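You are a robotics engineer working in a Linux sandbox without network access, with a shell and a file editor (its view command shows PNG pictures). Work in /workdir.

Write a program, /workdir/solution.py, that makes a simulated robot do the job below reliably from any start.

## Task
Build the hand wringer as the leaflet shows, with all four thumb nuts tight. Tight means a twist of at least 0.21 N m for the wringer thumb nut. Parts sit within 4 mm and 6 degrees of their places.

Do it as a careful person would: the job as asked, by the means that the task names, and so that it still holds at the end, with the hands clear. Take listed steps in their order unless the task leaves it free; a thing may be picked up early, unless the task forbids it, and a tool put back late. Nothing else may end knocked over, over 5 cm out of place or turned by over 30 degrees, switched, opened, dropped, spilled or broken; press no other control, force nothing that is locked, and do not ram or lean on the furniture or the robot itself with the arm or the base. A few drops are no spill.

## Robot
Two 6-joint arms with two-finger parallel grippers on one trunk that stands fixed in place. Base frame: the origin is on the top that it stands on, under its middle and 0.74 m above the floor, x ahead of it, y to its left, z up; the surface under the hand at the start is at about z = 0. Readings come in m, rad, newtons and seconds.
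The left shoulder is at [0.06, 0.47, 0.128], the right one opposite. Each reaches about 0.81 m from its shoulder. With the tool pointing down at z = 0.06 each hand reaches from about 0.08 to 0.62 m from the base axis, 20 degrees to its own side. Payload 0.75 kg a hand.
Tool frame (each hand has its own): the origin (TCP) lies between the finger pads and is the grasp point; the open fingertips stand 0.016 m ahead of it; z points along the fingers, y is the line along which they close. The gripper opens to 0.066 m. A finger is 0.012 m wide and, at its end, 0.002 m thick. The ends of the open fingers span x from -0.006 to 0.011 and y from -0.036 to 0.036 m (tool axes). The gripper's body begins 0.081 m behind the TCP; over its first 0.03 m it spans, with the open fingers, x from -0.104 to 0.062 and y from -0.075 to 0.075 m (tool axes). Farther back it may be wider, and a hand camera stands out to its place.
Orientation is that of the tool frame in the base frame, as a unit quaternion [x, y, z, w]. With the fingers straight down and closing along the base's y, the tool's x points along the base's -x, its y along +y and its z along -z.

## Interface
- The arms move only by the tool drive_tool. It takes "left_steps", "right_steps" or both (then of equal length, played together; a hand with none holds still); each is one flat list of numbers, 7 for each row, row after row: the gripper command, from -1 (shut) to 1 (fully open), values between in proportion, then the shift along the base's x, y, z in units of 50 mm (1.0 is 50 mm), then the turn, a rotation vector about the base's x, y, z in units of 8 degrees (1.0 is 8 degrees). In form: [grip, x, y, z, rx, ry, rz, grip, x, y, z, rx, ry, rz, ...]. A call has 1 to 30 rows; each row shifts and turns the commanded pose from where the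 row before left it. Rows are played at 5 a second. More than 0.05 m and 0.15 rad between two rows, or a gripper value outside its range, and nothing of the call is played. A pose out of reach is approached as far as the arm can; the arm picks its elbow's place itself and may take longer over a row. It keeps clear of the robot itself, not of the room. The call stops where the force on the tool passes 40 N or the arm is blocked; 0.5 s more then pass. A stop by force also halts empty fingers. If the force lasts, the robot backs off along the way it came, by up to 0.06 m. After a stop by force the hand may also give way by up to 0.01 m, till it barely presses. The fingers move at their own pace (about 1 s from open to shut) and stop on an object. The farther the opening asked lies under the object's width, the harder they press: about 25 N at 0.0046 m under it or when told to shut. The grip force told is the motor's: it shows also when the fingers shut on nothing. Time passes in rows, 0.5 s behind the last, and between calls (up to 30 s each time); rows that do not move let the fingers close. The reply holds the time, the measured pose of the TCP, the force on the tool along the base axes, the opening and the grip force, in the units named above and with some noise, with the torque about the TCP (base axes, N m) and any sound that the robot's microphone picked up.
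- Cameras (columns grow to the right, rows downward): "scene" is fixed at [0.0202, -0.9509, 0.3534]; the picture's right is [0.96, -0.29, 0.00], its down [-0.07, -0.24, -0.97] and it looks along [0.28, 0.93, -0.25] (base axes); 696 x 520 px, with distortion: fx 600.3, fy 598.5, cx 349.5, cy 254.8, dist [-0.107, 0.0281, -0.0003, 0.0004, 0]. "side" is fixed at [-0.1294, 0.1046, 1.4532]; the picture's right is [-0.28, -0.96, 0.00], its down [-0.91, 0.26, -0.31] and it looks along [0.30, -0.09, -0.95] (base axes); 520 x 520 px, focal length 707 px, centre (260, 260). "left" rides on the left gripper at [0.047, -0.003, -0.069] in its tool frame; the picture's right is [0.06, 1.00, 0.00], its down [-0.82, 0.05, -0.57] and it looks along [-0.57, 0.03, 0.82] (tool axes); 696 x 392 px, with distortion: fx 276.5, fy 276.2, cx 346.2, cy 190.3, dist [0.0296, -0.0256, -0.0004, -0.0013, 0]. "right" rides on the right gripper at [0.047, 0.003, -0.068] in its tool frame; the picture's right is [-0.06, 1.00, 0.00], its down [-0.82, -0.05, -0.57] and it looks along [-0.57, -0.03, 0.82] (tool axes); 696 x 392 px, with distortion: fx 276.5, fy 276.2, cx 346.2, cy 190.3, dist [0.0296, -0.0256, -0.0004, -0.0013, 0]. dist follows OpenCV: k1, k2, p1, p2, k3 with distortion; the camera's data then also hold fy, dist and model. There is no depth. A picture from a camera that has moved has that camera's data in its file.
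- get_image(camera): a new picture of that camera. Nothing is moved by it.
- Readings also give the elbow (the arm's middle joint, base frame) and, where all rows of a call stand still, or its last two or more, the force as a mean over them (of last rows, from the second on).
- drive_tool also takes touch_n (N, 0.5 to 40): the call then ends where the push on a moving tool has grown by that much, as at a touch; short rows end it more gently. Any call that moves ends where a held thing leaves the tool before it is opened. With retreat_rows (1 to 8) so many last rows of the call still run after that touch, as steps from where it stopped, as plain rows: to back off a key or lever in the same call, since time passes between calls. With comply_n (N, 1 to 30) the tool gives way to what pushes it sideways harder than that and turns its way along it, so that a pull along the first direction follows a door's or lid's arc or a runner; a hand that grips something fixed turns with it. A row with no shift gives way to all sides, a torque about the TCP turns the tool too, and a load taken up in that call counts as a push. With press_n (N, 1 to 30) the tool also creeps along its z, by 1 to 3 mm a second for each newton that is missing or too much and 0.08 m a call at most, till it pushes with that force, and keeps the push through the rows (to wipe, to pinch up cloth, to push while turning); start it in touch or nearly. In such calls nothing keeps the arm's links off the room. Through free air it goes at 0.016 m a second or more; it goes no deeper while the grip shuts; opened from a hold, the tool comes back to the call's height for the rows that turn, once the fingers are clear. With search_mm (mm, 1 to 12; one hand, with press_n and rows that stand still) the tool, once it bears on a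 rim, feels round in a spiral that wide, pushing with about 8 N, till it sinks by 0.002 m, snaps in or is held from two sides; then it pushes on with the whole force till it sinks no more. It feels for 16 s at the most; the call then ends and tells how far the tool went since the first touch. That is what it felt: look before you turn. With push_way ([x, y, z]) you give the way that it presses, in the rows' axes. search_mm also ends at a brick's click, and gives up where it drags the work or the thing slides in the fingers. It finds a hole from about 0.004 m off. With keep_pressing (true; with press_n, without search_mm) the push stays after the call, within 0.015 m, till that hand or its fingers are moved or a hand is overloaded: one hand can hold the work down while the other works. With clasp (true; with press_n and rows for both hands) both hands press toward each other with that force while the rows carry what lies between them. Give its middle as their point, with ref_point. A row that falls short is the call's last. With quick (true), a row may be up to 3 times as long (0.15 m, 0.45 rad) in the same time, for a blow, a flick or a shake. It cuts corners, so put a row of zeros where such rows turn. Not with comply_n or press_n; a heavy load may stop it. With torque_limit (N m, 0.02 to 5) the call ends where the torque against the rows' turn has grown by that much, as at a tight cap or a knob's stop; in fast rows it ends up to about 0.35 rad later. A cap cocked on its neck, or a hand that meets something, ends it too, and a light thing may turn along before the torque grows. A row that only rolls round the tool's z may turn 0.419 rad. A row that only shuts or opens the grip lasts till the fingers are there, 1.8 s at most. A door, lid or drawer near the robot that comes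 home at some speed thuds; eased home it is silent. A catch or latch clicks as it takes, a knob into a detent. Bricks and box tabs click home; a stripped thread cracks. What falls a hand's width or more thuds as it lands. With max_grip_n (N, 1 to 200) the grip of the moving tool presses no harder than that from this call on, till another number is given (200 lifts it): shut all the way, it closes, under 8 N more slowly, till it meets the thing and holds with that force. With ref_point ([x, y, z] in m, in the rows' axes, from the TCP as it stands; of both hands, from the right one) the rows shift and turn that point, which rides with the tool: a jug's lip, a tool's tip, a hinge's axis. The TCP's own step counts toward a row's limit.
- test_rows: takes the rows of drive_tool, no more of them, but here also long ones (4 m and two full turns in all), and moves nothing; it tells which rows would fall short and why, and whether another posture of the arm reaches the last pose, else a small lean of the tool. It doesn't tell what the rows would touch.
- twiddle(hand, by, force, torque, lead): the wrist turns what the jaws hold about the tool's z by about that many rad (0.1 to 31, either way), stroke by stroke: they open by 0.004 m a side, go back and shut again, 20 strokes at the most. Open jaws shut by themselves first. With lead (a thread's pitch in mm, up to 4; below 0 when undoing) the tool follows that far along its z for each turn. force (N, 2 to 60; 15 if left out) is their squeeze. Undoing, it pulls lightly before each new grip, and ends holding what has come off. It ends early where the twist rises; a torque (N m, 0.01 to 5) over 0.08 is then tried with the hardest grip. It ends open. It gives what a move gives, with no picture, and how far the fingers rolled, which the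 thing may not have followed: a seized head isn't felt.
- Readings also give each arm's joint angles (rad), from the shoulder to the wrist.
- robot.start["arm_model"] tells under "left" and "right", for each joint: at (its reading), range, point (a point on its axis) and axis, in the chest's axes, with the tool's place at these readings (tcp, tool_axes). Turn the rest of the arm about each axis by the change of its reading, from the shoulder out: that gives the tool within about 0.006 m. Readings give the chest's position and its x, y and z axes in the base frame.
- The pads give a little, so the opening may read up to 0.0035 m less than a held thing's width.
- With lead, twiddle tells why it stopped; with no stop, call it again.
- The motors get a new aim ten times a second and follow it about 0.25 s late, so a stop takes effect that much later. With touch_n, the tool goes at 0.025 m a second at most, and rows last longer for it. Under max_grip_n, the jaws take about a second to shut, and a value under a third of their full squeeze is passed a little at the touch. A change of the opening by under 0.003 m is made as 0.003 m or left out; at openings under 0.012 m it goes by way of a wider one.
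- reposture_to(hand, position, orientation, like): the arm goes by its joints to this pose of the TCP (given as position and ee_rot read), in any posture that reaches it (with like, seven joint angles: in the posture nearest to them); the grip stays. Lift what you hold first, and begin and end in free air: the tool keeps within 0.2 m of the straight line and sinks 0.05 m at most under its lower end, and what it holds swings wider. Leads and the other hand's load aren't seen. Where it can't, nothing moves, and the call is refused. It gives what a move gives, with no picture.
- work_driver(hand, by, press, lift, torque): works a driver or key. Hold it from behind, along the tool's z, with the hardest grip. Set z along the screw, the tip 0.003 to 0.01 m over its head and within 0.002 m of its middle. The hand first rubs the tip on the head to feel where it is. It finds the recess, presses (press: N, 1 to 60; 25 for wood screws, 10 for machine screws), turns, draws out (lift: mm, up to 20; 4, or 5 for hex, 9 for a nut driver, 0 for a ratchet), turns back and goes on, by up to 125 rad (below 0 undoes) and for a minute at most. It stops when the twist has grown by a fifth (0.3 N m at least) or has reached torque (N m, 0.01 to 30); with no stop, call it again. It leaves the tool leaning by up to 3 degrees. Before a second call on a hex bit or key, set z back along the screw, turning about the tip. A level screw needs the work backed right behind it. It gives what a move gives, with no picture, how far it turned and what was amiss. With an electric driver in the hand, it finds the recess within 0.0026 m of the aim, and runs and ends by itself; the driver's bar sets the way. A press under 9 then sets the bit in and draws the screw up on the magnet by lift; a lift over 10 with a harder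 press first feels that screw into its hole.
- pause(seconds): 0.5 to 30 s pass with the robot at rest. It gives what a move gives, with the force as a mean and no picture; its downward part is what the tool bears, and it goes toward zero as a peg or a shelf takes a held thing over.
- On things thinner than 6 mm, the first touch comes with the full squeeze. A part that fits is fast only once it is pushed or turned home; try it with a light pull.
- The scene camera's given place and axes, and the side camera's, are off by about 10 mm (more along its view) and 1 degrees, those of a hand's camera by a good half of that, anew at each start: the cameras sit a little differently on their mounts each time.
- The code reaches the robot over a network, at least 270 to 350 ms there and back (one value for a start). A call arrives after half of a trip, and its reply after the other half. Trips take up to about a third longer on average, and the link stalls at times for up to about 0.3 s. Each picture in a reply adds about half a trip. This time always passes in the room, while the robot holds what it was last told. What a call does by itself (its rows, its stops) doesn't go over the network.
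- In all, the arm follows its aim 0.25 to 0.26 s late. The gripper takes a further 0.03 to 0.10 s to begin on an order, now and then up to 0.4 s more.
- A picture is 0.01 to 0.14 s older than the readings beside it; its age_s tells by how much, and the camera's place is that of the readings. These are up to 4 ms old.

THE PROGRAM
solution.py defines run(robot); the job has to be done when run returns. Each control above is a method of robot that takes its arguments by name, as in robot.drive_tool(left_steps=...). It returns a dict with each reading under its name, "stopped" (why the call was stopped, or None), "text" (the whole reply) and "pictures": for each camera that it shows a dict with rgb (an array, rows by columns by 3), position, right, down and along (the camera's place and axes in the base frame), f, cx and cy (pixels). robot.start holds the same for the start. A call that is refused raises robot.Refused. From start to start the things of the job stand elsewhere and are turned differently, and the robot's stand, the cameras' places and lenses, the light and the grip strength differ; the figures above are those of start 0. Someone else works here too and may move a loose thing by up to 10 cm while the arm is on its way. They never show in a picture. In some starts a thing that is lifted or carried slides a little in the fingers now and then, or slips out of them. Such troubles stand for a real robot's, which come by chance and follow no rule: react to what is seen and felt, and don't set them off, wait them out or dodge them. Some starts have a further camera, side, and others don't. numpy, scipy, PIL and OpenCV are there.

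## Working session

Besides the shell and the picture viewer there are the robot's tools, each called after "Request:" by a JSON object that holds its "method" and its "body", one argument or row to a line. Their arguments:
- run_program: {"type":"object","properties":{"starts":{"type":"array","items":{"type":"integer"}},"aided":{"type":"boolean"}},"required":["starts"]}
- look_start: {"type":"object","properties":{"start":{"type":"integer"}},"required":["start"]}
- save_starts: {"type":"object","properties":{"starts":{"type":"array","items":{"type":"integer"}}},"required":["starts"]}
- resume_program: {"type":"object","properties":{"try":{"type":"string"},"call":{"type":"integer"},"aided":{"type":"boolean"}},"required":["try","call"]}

Start 0 reads:
t: 0.0
left_position: [0.2871, 0.0022, 0.2296]
left_ee_rot: [0.005, 1.0, 0.012, -0.006]
left_force: [-2.1, 4.2, -1.5]
left_torque: [-0.08, -0.04, -0.02]
left_width: 0.066
left_finger_force: 0.1
left_joint angles: [1.119, 0.827, 0.0, 0.251, 0.002, 2.091, 1.11]
left_elbow: [0.174, 0.2351, 0.2868]
right_position: [0.2737, -0.392, 0.3253]
right_ee_rot: [0.0, 1.0, -0.003, -0.007]
right_force: [1.0, 0.7, 0.3]
right_torque: [0.02, 0.04, 0.03]
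right_width: 0.066
right_finger_force: 0.0
right_joint angles: [0.351, -0.372, 0.0, 1.616, -0.002, 1.913, 0.351]
right_elbow: [0.01, -0.4881, 0.4289]
chest position: [0.0001, 0.0002, 0.1279]
chest axes: [[1.0, 0.0, 0.0], [0.0, 1.0, 0.0], [0.0, 0.0, 1.0]]
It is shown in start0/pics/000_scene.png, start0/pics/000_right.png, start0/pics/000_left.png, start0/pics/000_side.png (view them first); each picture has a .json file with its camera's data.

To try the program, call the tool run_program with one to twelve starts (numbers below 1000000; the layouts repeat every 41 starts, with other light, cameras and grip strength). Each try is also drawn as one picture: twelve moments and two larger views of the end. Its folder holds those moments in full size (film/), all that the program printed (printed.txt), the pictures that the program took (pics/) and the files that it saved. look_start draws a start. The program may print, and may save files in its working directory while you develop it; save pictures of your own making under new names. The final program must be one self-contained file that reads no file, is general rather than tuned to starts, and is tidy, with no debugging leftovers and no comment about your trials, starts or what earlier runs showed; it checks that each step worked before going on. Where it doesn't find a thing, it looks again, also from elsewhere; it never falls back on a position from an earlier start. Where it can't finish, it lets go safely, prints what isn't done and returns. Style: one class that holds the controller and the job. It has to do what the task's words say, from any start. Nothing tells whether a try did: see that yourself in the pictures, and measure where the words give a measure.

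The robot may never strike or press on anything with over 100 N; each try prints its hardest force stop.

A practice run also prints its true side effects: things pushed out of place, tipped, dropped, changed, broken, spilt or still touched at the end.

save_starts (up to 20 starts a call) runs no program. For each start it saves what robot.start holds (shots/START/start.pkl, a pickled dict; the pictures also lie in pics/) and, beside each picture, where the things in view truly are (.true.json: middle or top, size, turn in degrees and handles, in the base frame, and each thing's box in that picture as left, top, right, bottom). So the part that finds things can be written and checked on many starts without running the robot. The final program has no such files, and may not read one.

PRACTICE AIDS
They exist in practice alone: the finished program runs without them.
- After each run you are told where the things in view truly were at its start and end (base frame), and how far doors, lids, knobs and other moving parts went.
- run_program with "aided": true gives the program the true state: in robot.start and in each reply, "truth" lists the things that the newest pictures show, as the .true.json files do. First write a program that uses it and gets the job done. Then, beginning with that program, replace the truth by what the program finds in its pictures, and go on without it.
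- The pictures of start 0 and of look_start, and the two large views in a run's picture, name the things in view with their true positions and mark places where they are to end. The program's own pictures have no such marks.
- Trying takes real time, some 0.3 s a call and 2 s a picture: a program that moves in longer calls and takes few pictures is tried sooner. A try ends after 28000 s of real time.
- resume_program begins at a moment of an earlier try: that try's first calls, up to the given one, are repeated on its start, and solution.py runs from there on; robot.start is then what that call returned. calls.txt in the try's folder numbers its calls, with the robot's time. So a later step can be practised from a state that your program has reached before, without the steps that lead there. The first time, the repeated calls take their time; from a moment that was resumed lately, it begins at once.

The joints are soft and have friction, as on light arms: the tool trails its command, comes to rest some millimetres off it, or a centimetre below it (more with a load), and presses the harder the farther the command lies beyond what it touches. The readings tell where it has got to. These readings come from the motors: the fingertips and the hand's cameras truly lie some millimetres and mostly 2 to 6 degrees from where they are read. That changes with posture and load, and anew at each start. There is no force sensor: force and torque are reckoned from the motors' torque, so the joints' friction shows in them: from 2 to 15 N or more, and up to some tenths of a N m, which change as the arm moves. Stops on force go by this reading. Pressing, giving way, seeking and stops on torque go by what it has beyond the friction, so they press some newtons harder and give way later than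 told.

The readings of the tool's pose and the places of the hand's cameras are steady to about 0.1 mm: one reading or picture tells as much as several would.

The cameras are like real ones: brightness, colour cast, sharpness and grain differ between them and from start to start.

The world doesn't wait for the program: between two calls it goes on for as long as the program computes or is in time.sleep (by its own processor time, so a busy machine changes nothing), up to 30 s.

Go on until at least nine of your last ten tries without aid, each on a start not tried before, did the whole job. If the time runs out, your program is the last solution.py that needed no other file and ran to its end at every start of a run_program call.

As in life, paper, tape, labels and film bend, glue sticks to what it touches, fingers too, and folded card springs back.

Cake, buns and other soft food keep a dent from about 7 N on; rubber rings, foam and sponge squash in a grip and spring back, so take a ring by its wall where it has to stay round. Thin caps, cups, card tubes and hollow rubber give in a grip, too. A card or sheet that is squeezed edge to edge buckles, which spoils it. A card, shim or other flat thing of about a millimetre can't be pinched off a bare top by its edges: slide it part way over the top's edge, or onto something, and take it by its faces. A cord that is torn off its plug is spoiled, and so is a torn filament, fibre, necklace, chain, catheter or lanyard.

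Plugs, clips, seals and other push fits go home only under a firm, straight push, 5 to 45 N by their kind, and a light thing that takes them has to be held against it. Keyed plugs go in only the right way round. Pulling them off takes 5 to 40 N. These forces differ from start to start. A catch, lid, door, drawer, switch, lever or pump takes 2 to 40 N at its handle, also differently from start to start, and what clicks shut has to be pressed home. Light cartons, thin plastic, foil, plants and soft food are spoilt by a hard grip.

```bash
cd /workdir; ls -laR . | head -50; cat start0/pics/*.json; nproc; free -g; python3 -c "import sys,numpy,scipy,cv2,PIL;print(sys.version,numpy.__version__,scipy.__version__,cv2.__version__,PIL.__version__)"; pip list 2>/dev/null
```

```text
.:
total 16
drwxr-xr-x  4 agent agent 4096 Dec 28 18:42 .
drwxr-xr-x 22 root  root  4096 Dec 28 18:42 ..
drwxr-xr-x  2 agent agent 4096 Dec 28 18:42 pics
drwxr-xr-x  3 agent agent 4096 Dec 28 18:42 start0

./pics:
total 8
drwxr-xr-x 2 agent agent 4096 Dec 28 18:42 .
drwxr-xr-x 4 agent agent 4096 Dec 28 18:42 ..

./start0:
total 12
drwxr-xr-x 3 agent agent 4096 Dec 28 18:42 .
drwxr-xr-x 4 agent agent 4096 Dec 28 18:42 ..
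drwxr-xr-x 2 agent agent 4096 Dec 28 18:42 pics

./start0/pics:
total 1704
drwxr-xr-x 2 agent agent   4096 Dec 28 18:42 .
drwxr-xr-x 3 agent agent   4096 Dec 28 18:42 ..
-rw-r--r-- 1 agent agent    278 Jan  1  1970 000_left.json
-rw-r--r-- 1 agent agent 420626 Jan  1  1970 000_left.png
-rw-r--r-- 1 agent agent    279 Jan  1  1970 000_right.json
-rw-r--r-- 1 agent agent 355284 Jan  1  1970 000_right.png
-rw-r--r-- 1 agent agent    277 Jan  1  1970 000_scene.json
-rw-r--r-- 1 agent agent 537224 Jan  1  1970 000_scene.png
-rw-r--r-- 1 agent agent    197 Jan  1  1970 000_side.json
-rw-r--r-- 1 agent agent 397372 Jan  1  1970 000_side.png
{"position": [0.242, -0.0009, 0.2991], "right": [-0.0501, 0.9984, 0.0269], "down": [0.8246, 0.0261, 0.5651], "along": [0.5635, 0.0505, -0.8245], "f": 276.5, "cx": 346.2, "cy": 190.3, "fy": 276.2, "dist": [0.0296, -0.0256, -0.0004, -0.0013, 0], "model": "radial", "age_s": 0.018}{"position": [0.2281, -0.389, 0.3948], "right": [0.0604, 0.9982, -0.0053], "down": [0.8253, -0.047, 0.5628], "along": [0.5615, -0.0384, -0.8266], "f": 276.5, "cx": 346.2, "cy": 190.3, "fy": 276.2, "dist": [0.0296, -0.0256, -0.0004, -0.0013, 0], "model": "radial", "age_s": 0.051}{"position": [0.0202, -0.9509, 0.3534], "right": [0.9563, -0.2923, 0.0], "down": [-0.0728, -0.2382, -0.9685], "along": [0.2831, 0.9262, -0.2491], "f": 600.3, "cx": 349.5, "cy": 254.8, "fy": 598.5, "dist": [-0.107, 0.0281, -0.0003, 0.0004, 0], "model": "radial", "age_s": 0.042}{"position": [-0.1294, 0.1046, 1.4532], "right": [-0.276, -0.9612, 0.0], "down": [-0.9141, 0.2625, -0.3092], "along": [0.2972, -0.0853, -0.951], "f": 707.3, "cx": 260.0, "cy": 260.0, "age_s": 0.05}2
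               total        used        free      shared  buff/cache   available
Mem:               3           0           3           0           0           3
Swap:              0           0           0
3.13.15 (main, Aug  5 2026, 12:25:43) [GCC 15.3.0] 2.3.5 1.16.1 4.12.0 12.3.0
```

View /workdir/start0/pics/000_scene.png

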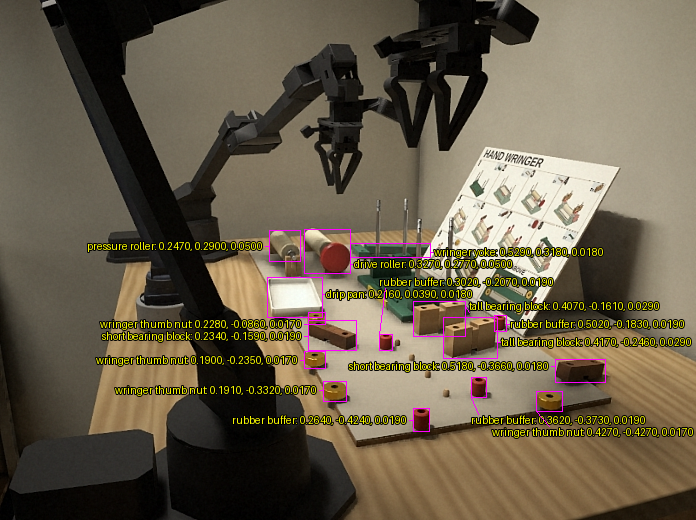

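View /workdir/start0/pics/000_right.png

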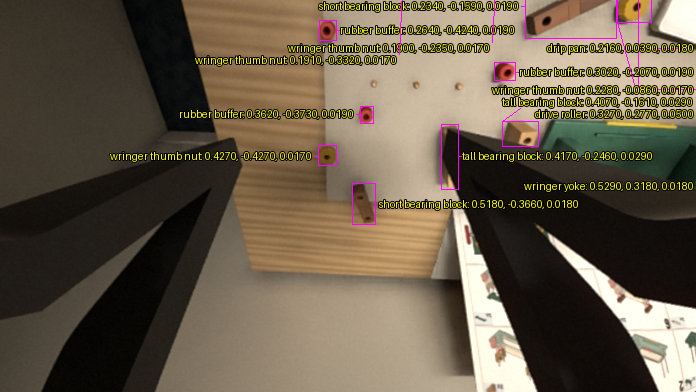

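View /workdir/start0/pics/000_left.png

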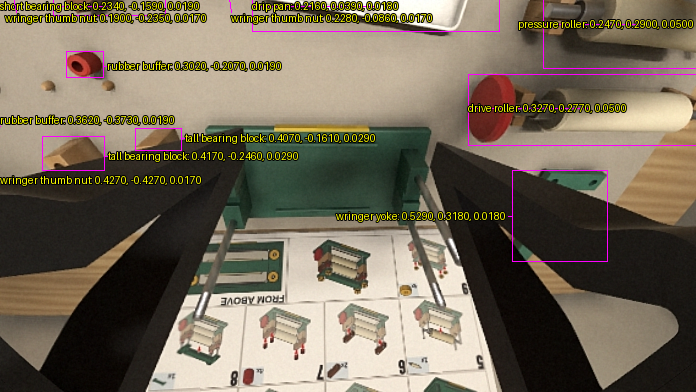

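View /workdir/start0/pics/000_side.png

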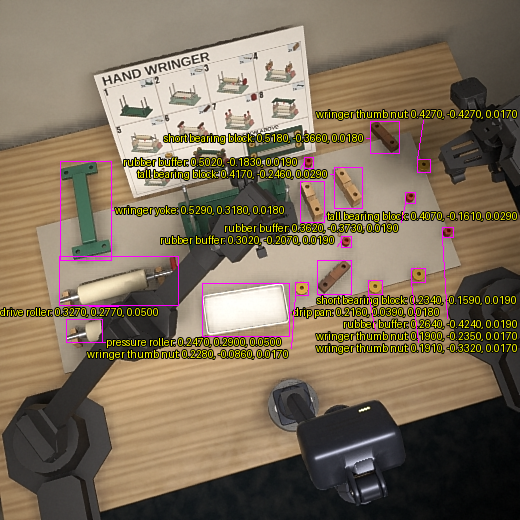

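Request:
{"method": "save_starts", "body": {
  "starts": [0,1,2,3,4,5,6,7,8,9,10,11,12,13,14,15,16,17,18,19]
}}

```text
shots/0: start.pkl, pics/000_scene.true.json, pics/000_right.true.json, pics/000_left.true.json, pics/000_side.true.json
shots/1: start.pkl, pics/000_scene.true.json, pics/000_right.true.json, pics/000_left.true.json, pics/000_side.true.json
shots/2: start.pkl, pics/000_scene.true.json, pics/000_right.true.json, pics/000_left.true.json, pics/000_side.true.json
shots/3: start.pkl, pics/000_scene.true.json, pics/000_right.true.json, pics/000_left.true.json, pics/000_side.true.json
shots/4: start.pkl, pics/000_scene.true.json, pics/000_right.true.json, pics/000_left.true.json, pics/000_side.true.json
shots/5: start.pkl, pics/000_scene.true.json, pics/000_right.true.json, pics/000_left.true.json, pics/000_side.true.json
shots/6: start.pkl, pics/000_scene.true.json, pics/000_right.true.json, pics/000_left.true.json, pics/000_side.true.json
shots/7: start.pkl, pics/000_scene.true.json, pics/000_right.true.json, pics/000_left.true.json, pics/000_side.true.json
shots/8: start.pkl, pics/000_scene.true.json, pics/000_right.true.json, pics/000_left.true.json, pics/000_side.true.json
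shots/9: start.pkl, pics/000_scene.true.json, pics/000_right.true.json, pics/000_left.true.json, pics/000_side.true.json
shots/10: start.pkl, pics/000_scene.true.json, pics/000_right.true.json, pics/000_left.true.json, pics/000_side.true.json
shots/11: start.pkl, pics/000_scene.true.json, pics/000_right.true.json, pics/000_left.true.json, pics/000_side.true.json
shots/12: start.pkl, pics/000_scene.true.json, pics/000_right.true.json, pics/000_left.true.json, pics/000_side.true.json
shots/13: start.pkl, pics/000_scene.true.json, pics/000_right.true.json, pics/000_left.true.json, pics/000_side.true.json
shots/14: start.pkl, pics/000_scene.true.json, pics/000_right.true.json, pics/000_left.true.json, pics/000_side.true.json
shots/15: start.pkl, pics/000_scene.true.json, pics/000_right.true.json, pics/000_left.true.json, pics/000_side.true.json
shots/16: start.pkl, pics/000_scene.true.json, pics/000_right.true.json, pics/000_left.true.json, pics/000_side.true.json
shots/17: start.pkl, pics/000_scene.true.json, pics/000_right.true.json, pics/000_left.true.json, pics/000_side.true.json
shots/18: start.pkl, pics/000_scene.true.json, pics/000_right.true.json, pics/000_left.true.json, pics/000_side.true.json
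shots/19: start.pkl, pics/000_scene.true.json, pics/000_right.true.json, pics/000_left.true.json, pics/000_side.true.json
```

Request:
{"method": "save_starts", "body": {
  "starts": [20,21,22,23,24,25,26,27,28,29,30,31,32,33,34,35,36,37,38,39]
}}

```text
shots/20: start.pkl, pics/000_scene.true.json, pics/000_right.true.json, pics/000_left.true.json, pics/000_side.true.json
shots/21: start.pkl, pics/000_scene.true.json, pics/000_right.true.json, pics/000_left.true.json, pics/000_side.true.json
shots/22: start.pkl, pics/000_scene.true.json, pics/000_right.true.json, pics/000_left.true.json, pics/000_side.true.json
shots/23: start.pkl, pics/000_scene.true.json, pics/000_right.true.json, pics/000_left.true.json, pics/000_side.true.json
shots/24: start.pkl, pics/000_scene.true.json, pics/000_right.true.json, pics/000_left.true.json, pics/000_side.true.json
shots/25: start.pkl, pics/000_scene.true.json, pics/000_right.true.json, pics/000_left.true.json, pics/000_side.true.json
shots/26: start.pkl, pics/000_scene.true.json, pics/000_right.true.json, pics/000_left.true.json, pics/000_side.true.json
shots/27: start.pkl, pics/000_scene.true.json, pics/000_right.true.json, pics/000_left.true.json, pics/000_side.true.json
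shots/28: start.pkl, pics/000_scene.true.json, pics/000_right.true.json, pics/000_left.true.json, pics/000_side.true.json
shots/29: start.pkl, pics/000_scene.true.json, pics/000_right.true.json, pics/000_left.true.json, pics/000_side.true.json
shots/30: start.pkl, pics/000_scene.true.json, pics/000_right.true.json, pics/000_left.true.json, pics/000_side.true.json
shots/31: start.pkl, pics/000_scene.true.json, pics/000_right.true.json, pics/000_left.true.json, pics/000_side.true.json
shots/32: start.pkl, pics/000_scene.true.json, pics/000_right.true.json, pics/000_left.true.json, pics/000_side.true.json
shots/33: start.pkl, pics/000_scene.true.json, pics/000_right.true.json, pics/000_left.true.json, pics/000_side.true.json
shots/34: start.pkl, pics/000_scene.true.json, pics/000_right.true.json, pics/000_left.true.json, pics/000_side.true.json
shots/35: start.pkl, pics/000_scene.true.json, pics/000_right.true.json, pics/000_left.true.json, pics/000_side.true.json
shots/36: start.pkl, pics/000_scene.true.json, pics/000_right.true.json, pics/000_left.true.json, pics/000_side.true.json
shots/37: start.pkl, pics/000_scene.true.json, pics/000_right.true.json, pics/000_left.true.json, pics/000_side.true.json
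shots/38: start.pkl, pics/000_scene.true.json, pics/000_right.true.json, pics/000_left.true.json, pics/000_side.true.json
shots/39: start.pkl, pics/000_scene.true.json, pics/000_right.true.json, pics/000_left.true.json, pics/000_side.true.json
```

```bash
cd /workdir; ls -la shots/0 shots/0/pics; cat shots/0/pics/000_side.true.json; python3 -c "
import pickle
d=pickle.load(open('shots/0/start.pkl','rb'))
for k,v in d.items():
    if k=='pictures':
        for c,p in v.items(): print(c,{a:(b if a!='rgb' else b.shape) for a,b in p.items()})
    else: print(k,':',v)
"
```

```text
shots/0:
total 3472
drwxr-xr-x  3 agent agent    4096 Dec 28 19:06 .
drwxr-xr-x 42 agent agent    4096 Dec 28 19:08 ..
drwxr-xr-x  2 agent agent    4096 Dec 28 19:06 pics
-rw-r--r--  1 agent agent 3539290 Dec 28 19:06 start.pkl

shots/0/pics:
total 1684
drwxr-xr-x 2 agent agent   4096 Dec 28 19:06 .
drwxr-xr-x 3 agent agent   4096 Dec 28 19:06 ..
-rw-r--r-- 1 agent agent    278 Jan  1  1970 000_left.json
-rw-r--r-- 1 agent agent 417734 Jan  1  1970 000_left.png
-rw-r--r-- 1 agent agent   2714 Jan  1  1970 000_left.true.json
-rw-r--r-- 1 agent agent    279 Jan  1  1970 000_right.json
-rw-r--r-- 1 agent agent 340026 Jan  1  1970 000_right.png
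-rw-r--r-- 1 agent agent   2775 Jan  1  1970 000_right.true.json
-rw-r--r-- 1 agent agent    277 Jan  1  1970 000_scene.json
-rw-r--r-- 1 agent agent 537831 Jan  1  1970 000_scene.png
-rw-r--r-- 1 agent agent   2841 Jan  1  1970 000_scene.true.json
-rw-r--r-- 1 agent agent    197 Jan  1  1970 000_side.json
-rw-r--r-- 1 agent agent 380049 Jan  1  1970 000_side.png
-rw-r--r-- 1 agent agent   2838 Jan  1  1970 000_side.true.json
{"time_s": 0.0, "things": [{"name": "drip pan", "centre": [0.216, 0.039, 0.018], "size": [0.172, 0.085, 0.017], "yaw": -96.0, "tilt": 0, "foot_top_z": [0.009, 0.026], "box": [202, 283, 289, 336]}, {"name": "drive roller", "centre": [0.327, 0.277, 0.05], "size": [0.25, 0.062, 0.062], "yaw": -90.0, "tilt": 11, "foot_top_z": [0.014, 0.087], "box": [59, 256, 178, 305]}, {"name": "pressure roller", "centre": [0.247, 0.29, 0.05], "size": [0.224, 0.04, 0.04], "yaw": -90.0, "tilt": 11, "foot_top_z": [0.027, 0.074], "box": [66, 319, 102, 342]}, {"name": "tall bearing block", "centre": [0.417, -0.246, 0.029], "size": [0.02, 0.08, 0.041], "yaw": 103.0, "tilt": 0, "foot_top_z": [0.009, 0.05], "box": [334, 167, 362, 208]}, {"name": "short bearing block", "centre": [0.234, -0.159, 0.019], "size": [0.02, 0.08, 0.02], "yaw": 29.0, "tilt": 0, "foot_top_z": [0.009, 0.029], "box": [317, 260, 351, 294]}, {"name": "tall bearing block", "centre": [0.407, -0.161, 0.029], "size": [0.02, 0.08, 0.041], "yaw": -85.0, "tilt": 0, "foot_top_z": [0.009, 0.05], "box": [300, 181, 324, 222]}, {"name": "short bearing block", "centre": [0.518, -0.366, 0.018], "size": [0.02, 0.08, 0.02], "yaw": 108.0, "tilt": 11, "foot_top_z": [0.0, 0.035], "box": [370, 121, 399, 153]}, {"name": "wringer yoke", "centre": [0.529, 0.318, 0.018], "size": [0.222, 0.08, 0.02], "yaw": -2.0, "tilt": 4, "foot_top_z":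 [0.0, 0.036], "box": [60, 161, 111, 260]}, {"name": "rubber buffer", "centre": [0.362, -0.373, 0.019], "size": [0.018, 0.018, 0.02], "yaw": -178.0, "tilt": 0, "foot_top_z": [0.009, 0.029], "box": [405, 192, 415, 203]}, {"name": "rubber buffer", "centre": [0.502, -0.183, 0.019], "size": [0.018, 0.018, 0.02], "yaw": 0.0, "tilt": 0, "foot_top_z": [0.009, 0.029], "box": [304, 157, 313, 168]}, {"name": "rubber buffer", "centre": [0.302, -0.207, 0.019], "size": [0.018, 0.018, 0.02], "yaw": -171.0, "tilt": 0, "foot_top_z": [0.009, 0.029], "box": [341, 236, 351, 247]}, {"name": "rubber buffer", "centre": [0.264, -0.424, 0.019], "size": [0.018, 0.018, 0.02], "yaw": -24.0, "tilt": 0, "foot_top_z": [0.009, 0.029], "box": [442, 227, 453, 237]}, {"name": "wringer thumb nut", "centre": [0.19, -0.235, 0.017], "size": [0.028, 0.028, 0.015], "yaw": 61.0, "tilt": 0, "foot_top_z": [0.009, 0.024], "box": [368, 280, 382, 294]}, {"name": "wringer thumb nut", "centre": [0.191, -0.332, 0.017], "size": [0.028, 0.028, 0.015], "yaw": 12.0, "tilt": 0, "foot_top_z": [0.009, 0.024], "box": [411, 268, 425, 282]}, {"name": "wringer thumb nut", "centre": [0.228, -0.086, 0.017], "size": [0.028, 0.028, 0.015], "yaw": 82.0, "tilt": 0, "foot_top_z": [0.009, 0.024], "box": [295, 282, 308, 295]}, {"name": "wringer thumb nut", "centre": [0.427, -0.427, 0.017], "size": [0.028, 0.028, 0.015], "yaw": 118.0, "tilt": 0, "foot_top_z": [0.009, 0.024], "box": [417, 159, 430, 172]}]}stopped : None
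text : t: 0.0
left_position: [0.2871, 0.0022, 0.2296]
left_ee_rot: [0.005, 1.0, 0.012, -0.006]
left_force: [-2.1, 4.2, -1.5]
left_torque: [-0.08, -0.04, -0.02]
left_width: 0.066
left_finger_force: 0.1
left_joint angles: [1.119, 0.827, 0.0, 0.251, 0.002, 2.091, 1.11]
left_elbow: [0.174, 0.2351, 0.2868]
right_position: [0.2737, -0.392, 0.3253]
right_ee_rot: [0.0, 1.0, -0.003, -0.007]
right_force: [1.0, 0.7, 0.3]
right_torque: [0.02, 0.04, 0.03]
right_width: 0.066
right_finger_force: 0.0
right_joint angles: [0.351, -0.372, 0.0, 1.616, -0.002, 1.913, 0.351]
right_elbow: [0.01, -0.4881, 0.4289]
chest position: [0.0001, 0.0002, 0.1279]
chest axes: [[1.0, 0.0, 0.0], [0.0, 1.0, 0.0], [0.0, 0.0, 1.0]]
t : 0.0
left_position : [0.2871, 0.0022, 0.2296]
left_ee_rot : [0.005, 1.0, 0.012, -0.006]
left_force : [-2.1, 4.2, -1.5]
left_torque : [-0.08, -0.04, -0.02]
left_width : 0.066
left_finger_force : 0.1
left_joint angles : [1.119, 0.827, 0.0, 0.251, 0.002, 2.091, 1.11]
left_elbow : [0.174, 0.2351, 0.2868]
right_position : [0.2737, -0.392, 0.3253]
right_ee_rot : [0.0, 1.0, -0.003, -0.007]
right_force : [1.0, 0.7, 0.3]
right_torque : [0.02, 0.04, 0.03]
right_width : 0.066
right_finger_force : 0.0
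right_joint angles : [0.351, -0.372, 0.0, 1.616, -0.002, 1.913, 0.351]
right_elbow : [0.01, -0.4881, 0.4289]
chest position : [0.0001, 0.0002, 0.1279]
chest axes : [[1.0, 0.0, 0.0], [0.0, 1.0, 0.0], [0.0, 0.0, 1.0]]
scene {'position': array([ 0.0202, -0.9509,  0.3534]), 'right': array([ 0.9563, -0.2923,  0.    ]), 'down': array([-0.0728, -0.2382, -0.9685]), 'along': array([ 0.2831,  0.9262, -0.2491]), 'f': 600.3, 'cx': 349.5, 'cy': 254.8, 'fy': 598.5, 'dist': array([-0.107 ,  0.0281, -0.0003,  0.0004,  0.    ]), 'model': 'radial', 'age_s': 0.042, 'rgb': (520, 696, 3)}
right {'position': array([ 0.2281, -0.389 ,  0.3948]), 'right': array([ 0.0604,  0.9982, -0.0053]), 'down': array([ 0.8253, -0.047 ,  0.5628]), 'along': array([ 0.5615, -0.0384, -0.8266]), 'f': 276.5, 'cx': 346.2, 'cy': 190.3, 'fy': 276.2, 'dist': array([ 0.0296, -0.0256, -0.0004, -0.0013,  0.    ]), 'model': 'radial', 'age_s': 0.051, 'rgb': (392, 696, 3)}
left {'position': array([ 0.242 , -0.0009,  0.2991]), 'right': array([-0.0501,  0.9984,  0.0269]), 'down': array([0.8246, 0.0261, 0.5651]), 'along': array([ 0.5635,  0.0505, -0.8245]), 'f': 276.5, 'cx': 346.2, 'cy': 190.3, 'fy': 276.2, 'dist': array([ 0.0296, -0.0256, -0.0004, -0.0013,  0.    ]), 'model': 'radial', 'age_s': 0.018, 'rgb': (392, 696, 3)}
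side {'position': array([-0.1294,  0.1046,  1.4532]), 'right': array([-0.276 , -0.9612,  0.    ]), 'down': array([-0.9141,  0.2625, -0.3092]), 'along': array([ 0.2972, -0.0853, -0.951 ]), 'f': 707.3, 'cx': 260.0, 'cy': 260.0, 'age_s': 0.05, 'rgb': (520, 520, 3)}
arm_model : {'left': {'at': [1.11823, 0.82711, 0.0, 0.2508, 0.0014, 2.09125, 1.10951], 'range': [[-3.05433, 3.05433], [-1.81514, 1.22173], [0.0, 0.0], [0.03491, 3.10669], [-3.05433, 3.05433], [-1.8326, 2.19911], [-3.05433, 3.05433]], 'point': [[0.06, 0.47, -0.048], [0.06, 0.47, 0.0], [0.06, 0.47, 0.0], [0.1742, 0.2352, 0.1593], [0.2512, 0.0767, 0.2539], [0.2897, -0.0025, 0.3012], [0.2883, 0.0, 0.1965]], 'axis': [[0.0, 0.0, -1.0], [0.8993, 0.4372, 0.0], [0.0, 0.0, 0.0], [0.8993, 0.4372, 0.0], [-0.3852, 0.7923, -0.4731], [0.8996, 0.4366, -0.0013], [0.0132, -0.0242, 0.9996]], 'slides': [False, False, False, False, False, False, False], 'tcp': [0.2872, 0.0023, 0.1016], 'tool_axes': [[-0.9999, 0.0085, 0.0126], [0.0088, 0.9997, 0.0241], [-0.0124, 0.0242, -0.9996]]}, 'right': {'at': [0.35151, -0.37176, 0.0, 1.61705, -0.00087, 1.91288, 0.35029], 'range': [[-3.05433, 3.05433], [-1.81514, 1.22173], [0.0, 0.0], [0.03491, 3.10669], [-3.05433, 3.05433], [-1.8326, 2.19911], [-3.05433, 3.05433]], 'point': [[0.06, -0.47, -0.048], [0.06, -0.47, 0.0], [0.06, -0.47, 0.0], [0.0098, -0.4884, 0.3012], [0.1877, -0.4232, 0.3651], [0.2767, -0.3906, 0.3971], [0.2751, -0.3912, 0.2924]], 'axis': [[0.0, 0.0, 1.0], [-0.3443, 0.9389, 0.0], [0.0, 0.0, 0.0], [-0.3443, 0.9389, 0.0], [0.8896, 0.3262, 0.3198], [-0.344, 0.939, -0.0009], [-0.0153, -0.0066, -0.9999]], 'slides': [False, False, False, False, False, False, False], 'tcp': [0.2737, -0.3919, 0.1974], 'tool_axes': [[-0.9999, -0.0001, 0.0145], [-0.0002, 1.0, -0.0066], [-0.0145, -0.0066, -0.9999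]]}}
```

```bash
cd /workdir; mkdir -p v; cat > tile.py <<'E'
import sys,cv2,numpy as np
def tile(ims,cols,scale=1.0):
    ims=[cv2.resize(i,None,fx=scale,fy=scale,interpolation=cv2.INTER_AREA if scale<1 else cv2.INTER_CUBIC) for i in ims]
    h=max(i.shape[0] for i in ims);w=max(i.shape[1] for i in ims)
    rows=(len(ims)+cols-1)//cols
    o=np.zeros((rows*h,cols*w,3),np.uint8)
    for k,i in enumerate(ims):
        o[k//cols*h:k//cols*h+i.shape[0],k%cols*w:k%cols*w+i.shape[1]]=i
    return o
if __name__=='__main__':
    out,cols,scale=sys.argv[1],int(sys.argv[2]),float(sys.argv[3])
    ims=[]
    for f in sys.argv[4:]:
        i=cv2.imread(f); cv2.putText(i,'/'.join(f.split('/')[-3:]).replace('pics/','').replace('.png',''),(4,14),0,0.5,(0,255,255),1); ims.append(i)
    cv2.imwrite(out,tile(ims,cols,scale))
E
python3 tile.py v/a.png 3 1 shots/{1,2,3,4,5,6}/pics/000_side.png
python3 -c "
import cv2
i=cv2.imread('shots/0/pics/000_side.png')[10:210,80:330]
cv2.imwrite('v/b.png',cv2.resize(i,None,fx=5,fy=5,interpolation=cv2.INTER_CUBIC))
"
```

```text
(no output)
```

View /workdir/v/a.png

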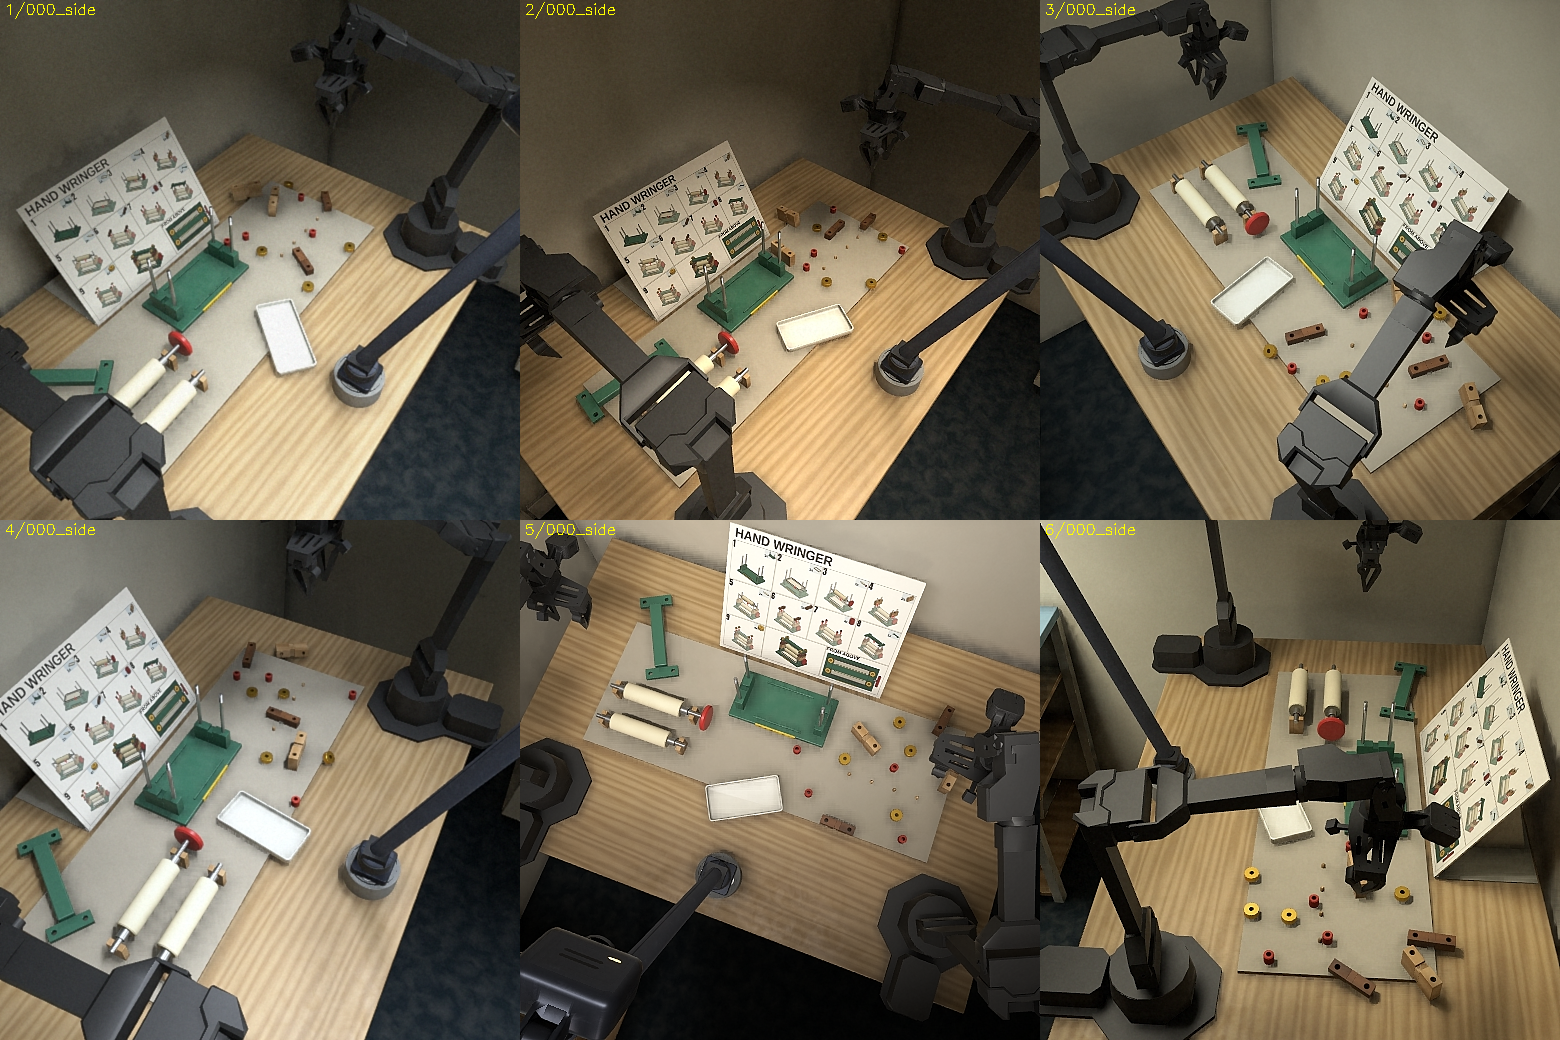

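View /workdir/v/b.png

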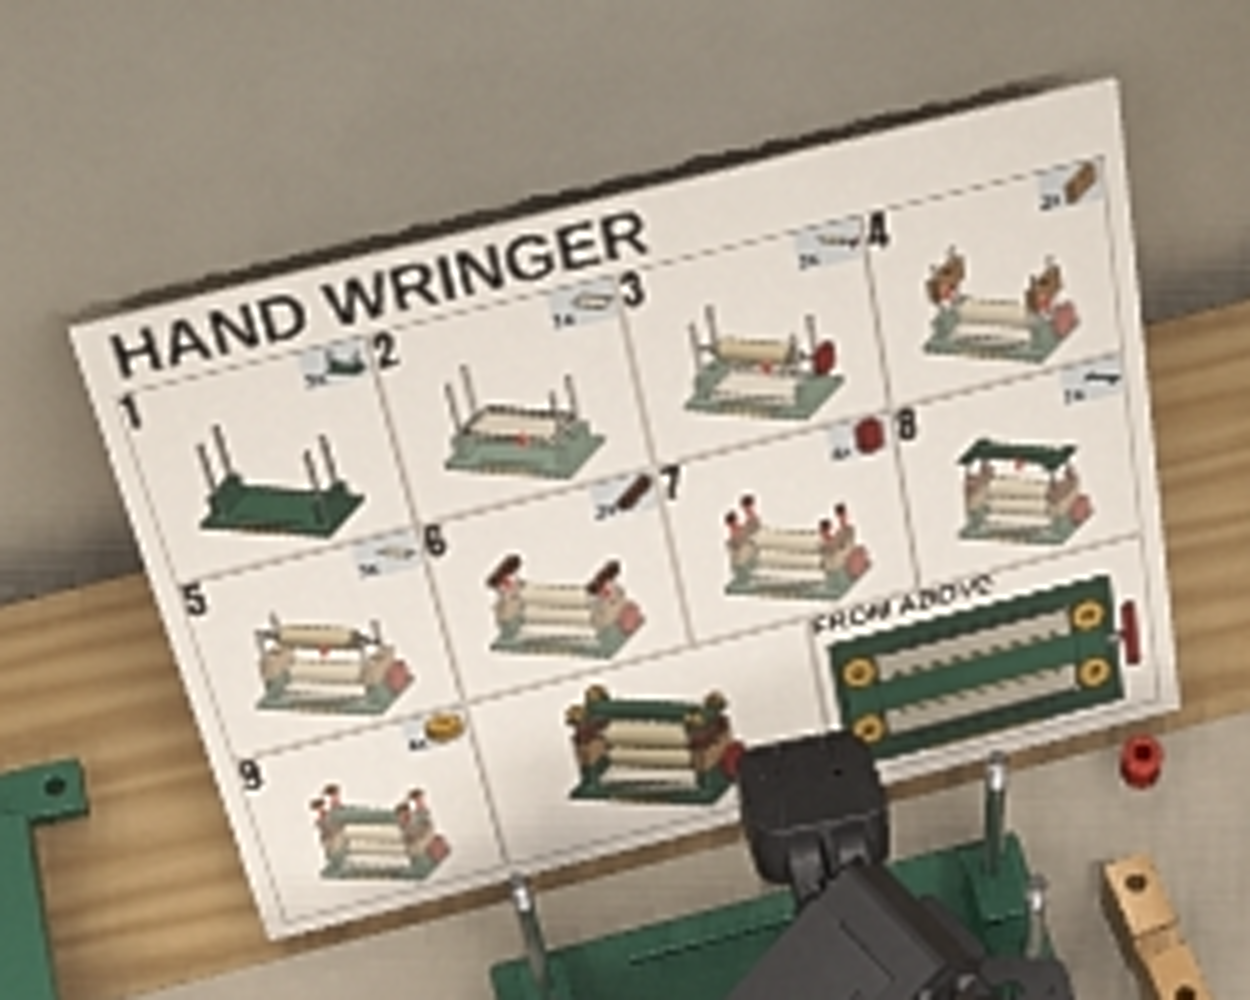

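```bash
cd /workdir; cat > truth.py <<'E'
import json,glob,pickle,numpy as np
def things(s):
    out=[]
    for f in sorted(glob.glob(f'shots/{s}/pics/*.true.json')):
        for t in json.load(open(f))['things']:
            if not any(o['name']==t['name'] and o['centre']==t['centre'] for o in out): out.append(t)
    return out
def start(s): return pickle.load(open(f'shots/{s}/start.pkl','rb'))
E
python3 -c "
from truth import *
import collections
D=collections.defaultdict(list)
for s in range(40):
    T=things(s); st=start(s)
    print(s,len(T),st['left_position'],st['right_position'],[k for k in ('scene','side') if k in st],st['scene']['position'],st['side']['position'] if 'side' in st else None, st['arm_model']['left']['point'][1],st['chest position'])
    for t in T: D[t['name']].append(t['centre']+[t['yaw'],t['tilt']]+t['size'])
np.set_printoptions(precision=3,suppress=True,linewidth=200)
for k,v in D.items():
    v=np.array(v);print(k,len(v));print(v.min(0));print(v.max(0))
for k in ('drip pan','drive roller','pressure roller','wringer yoke'):
    print(k);print(np.array(D[k])[:14,:5])
"; python3 tile.py v/a.png 3 0.75 shots/{1,2,3,4,5,6,7,8,9}/pics/000_scene.png
```

```text
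Traceback (most recent call last):
  File "<string>", line 7, in <module>
    print(s,len(T),st['left_position'],st['right_position'],[k for k in ('scene','side') if k in st],st['scene']['position'],st['side']['position'] if 'side' in st else None, st['arm_model']['left']['point'][1],st['chest position'])
                                                                                                     ~~^^^^^^^^^
KeyError: 'scene'
```

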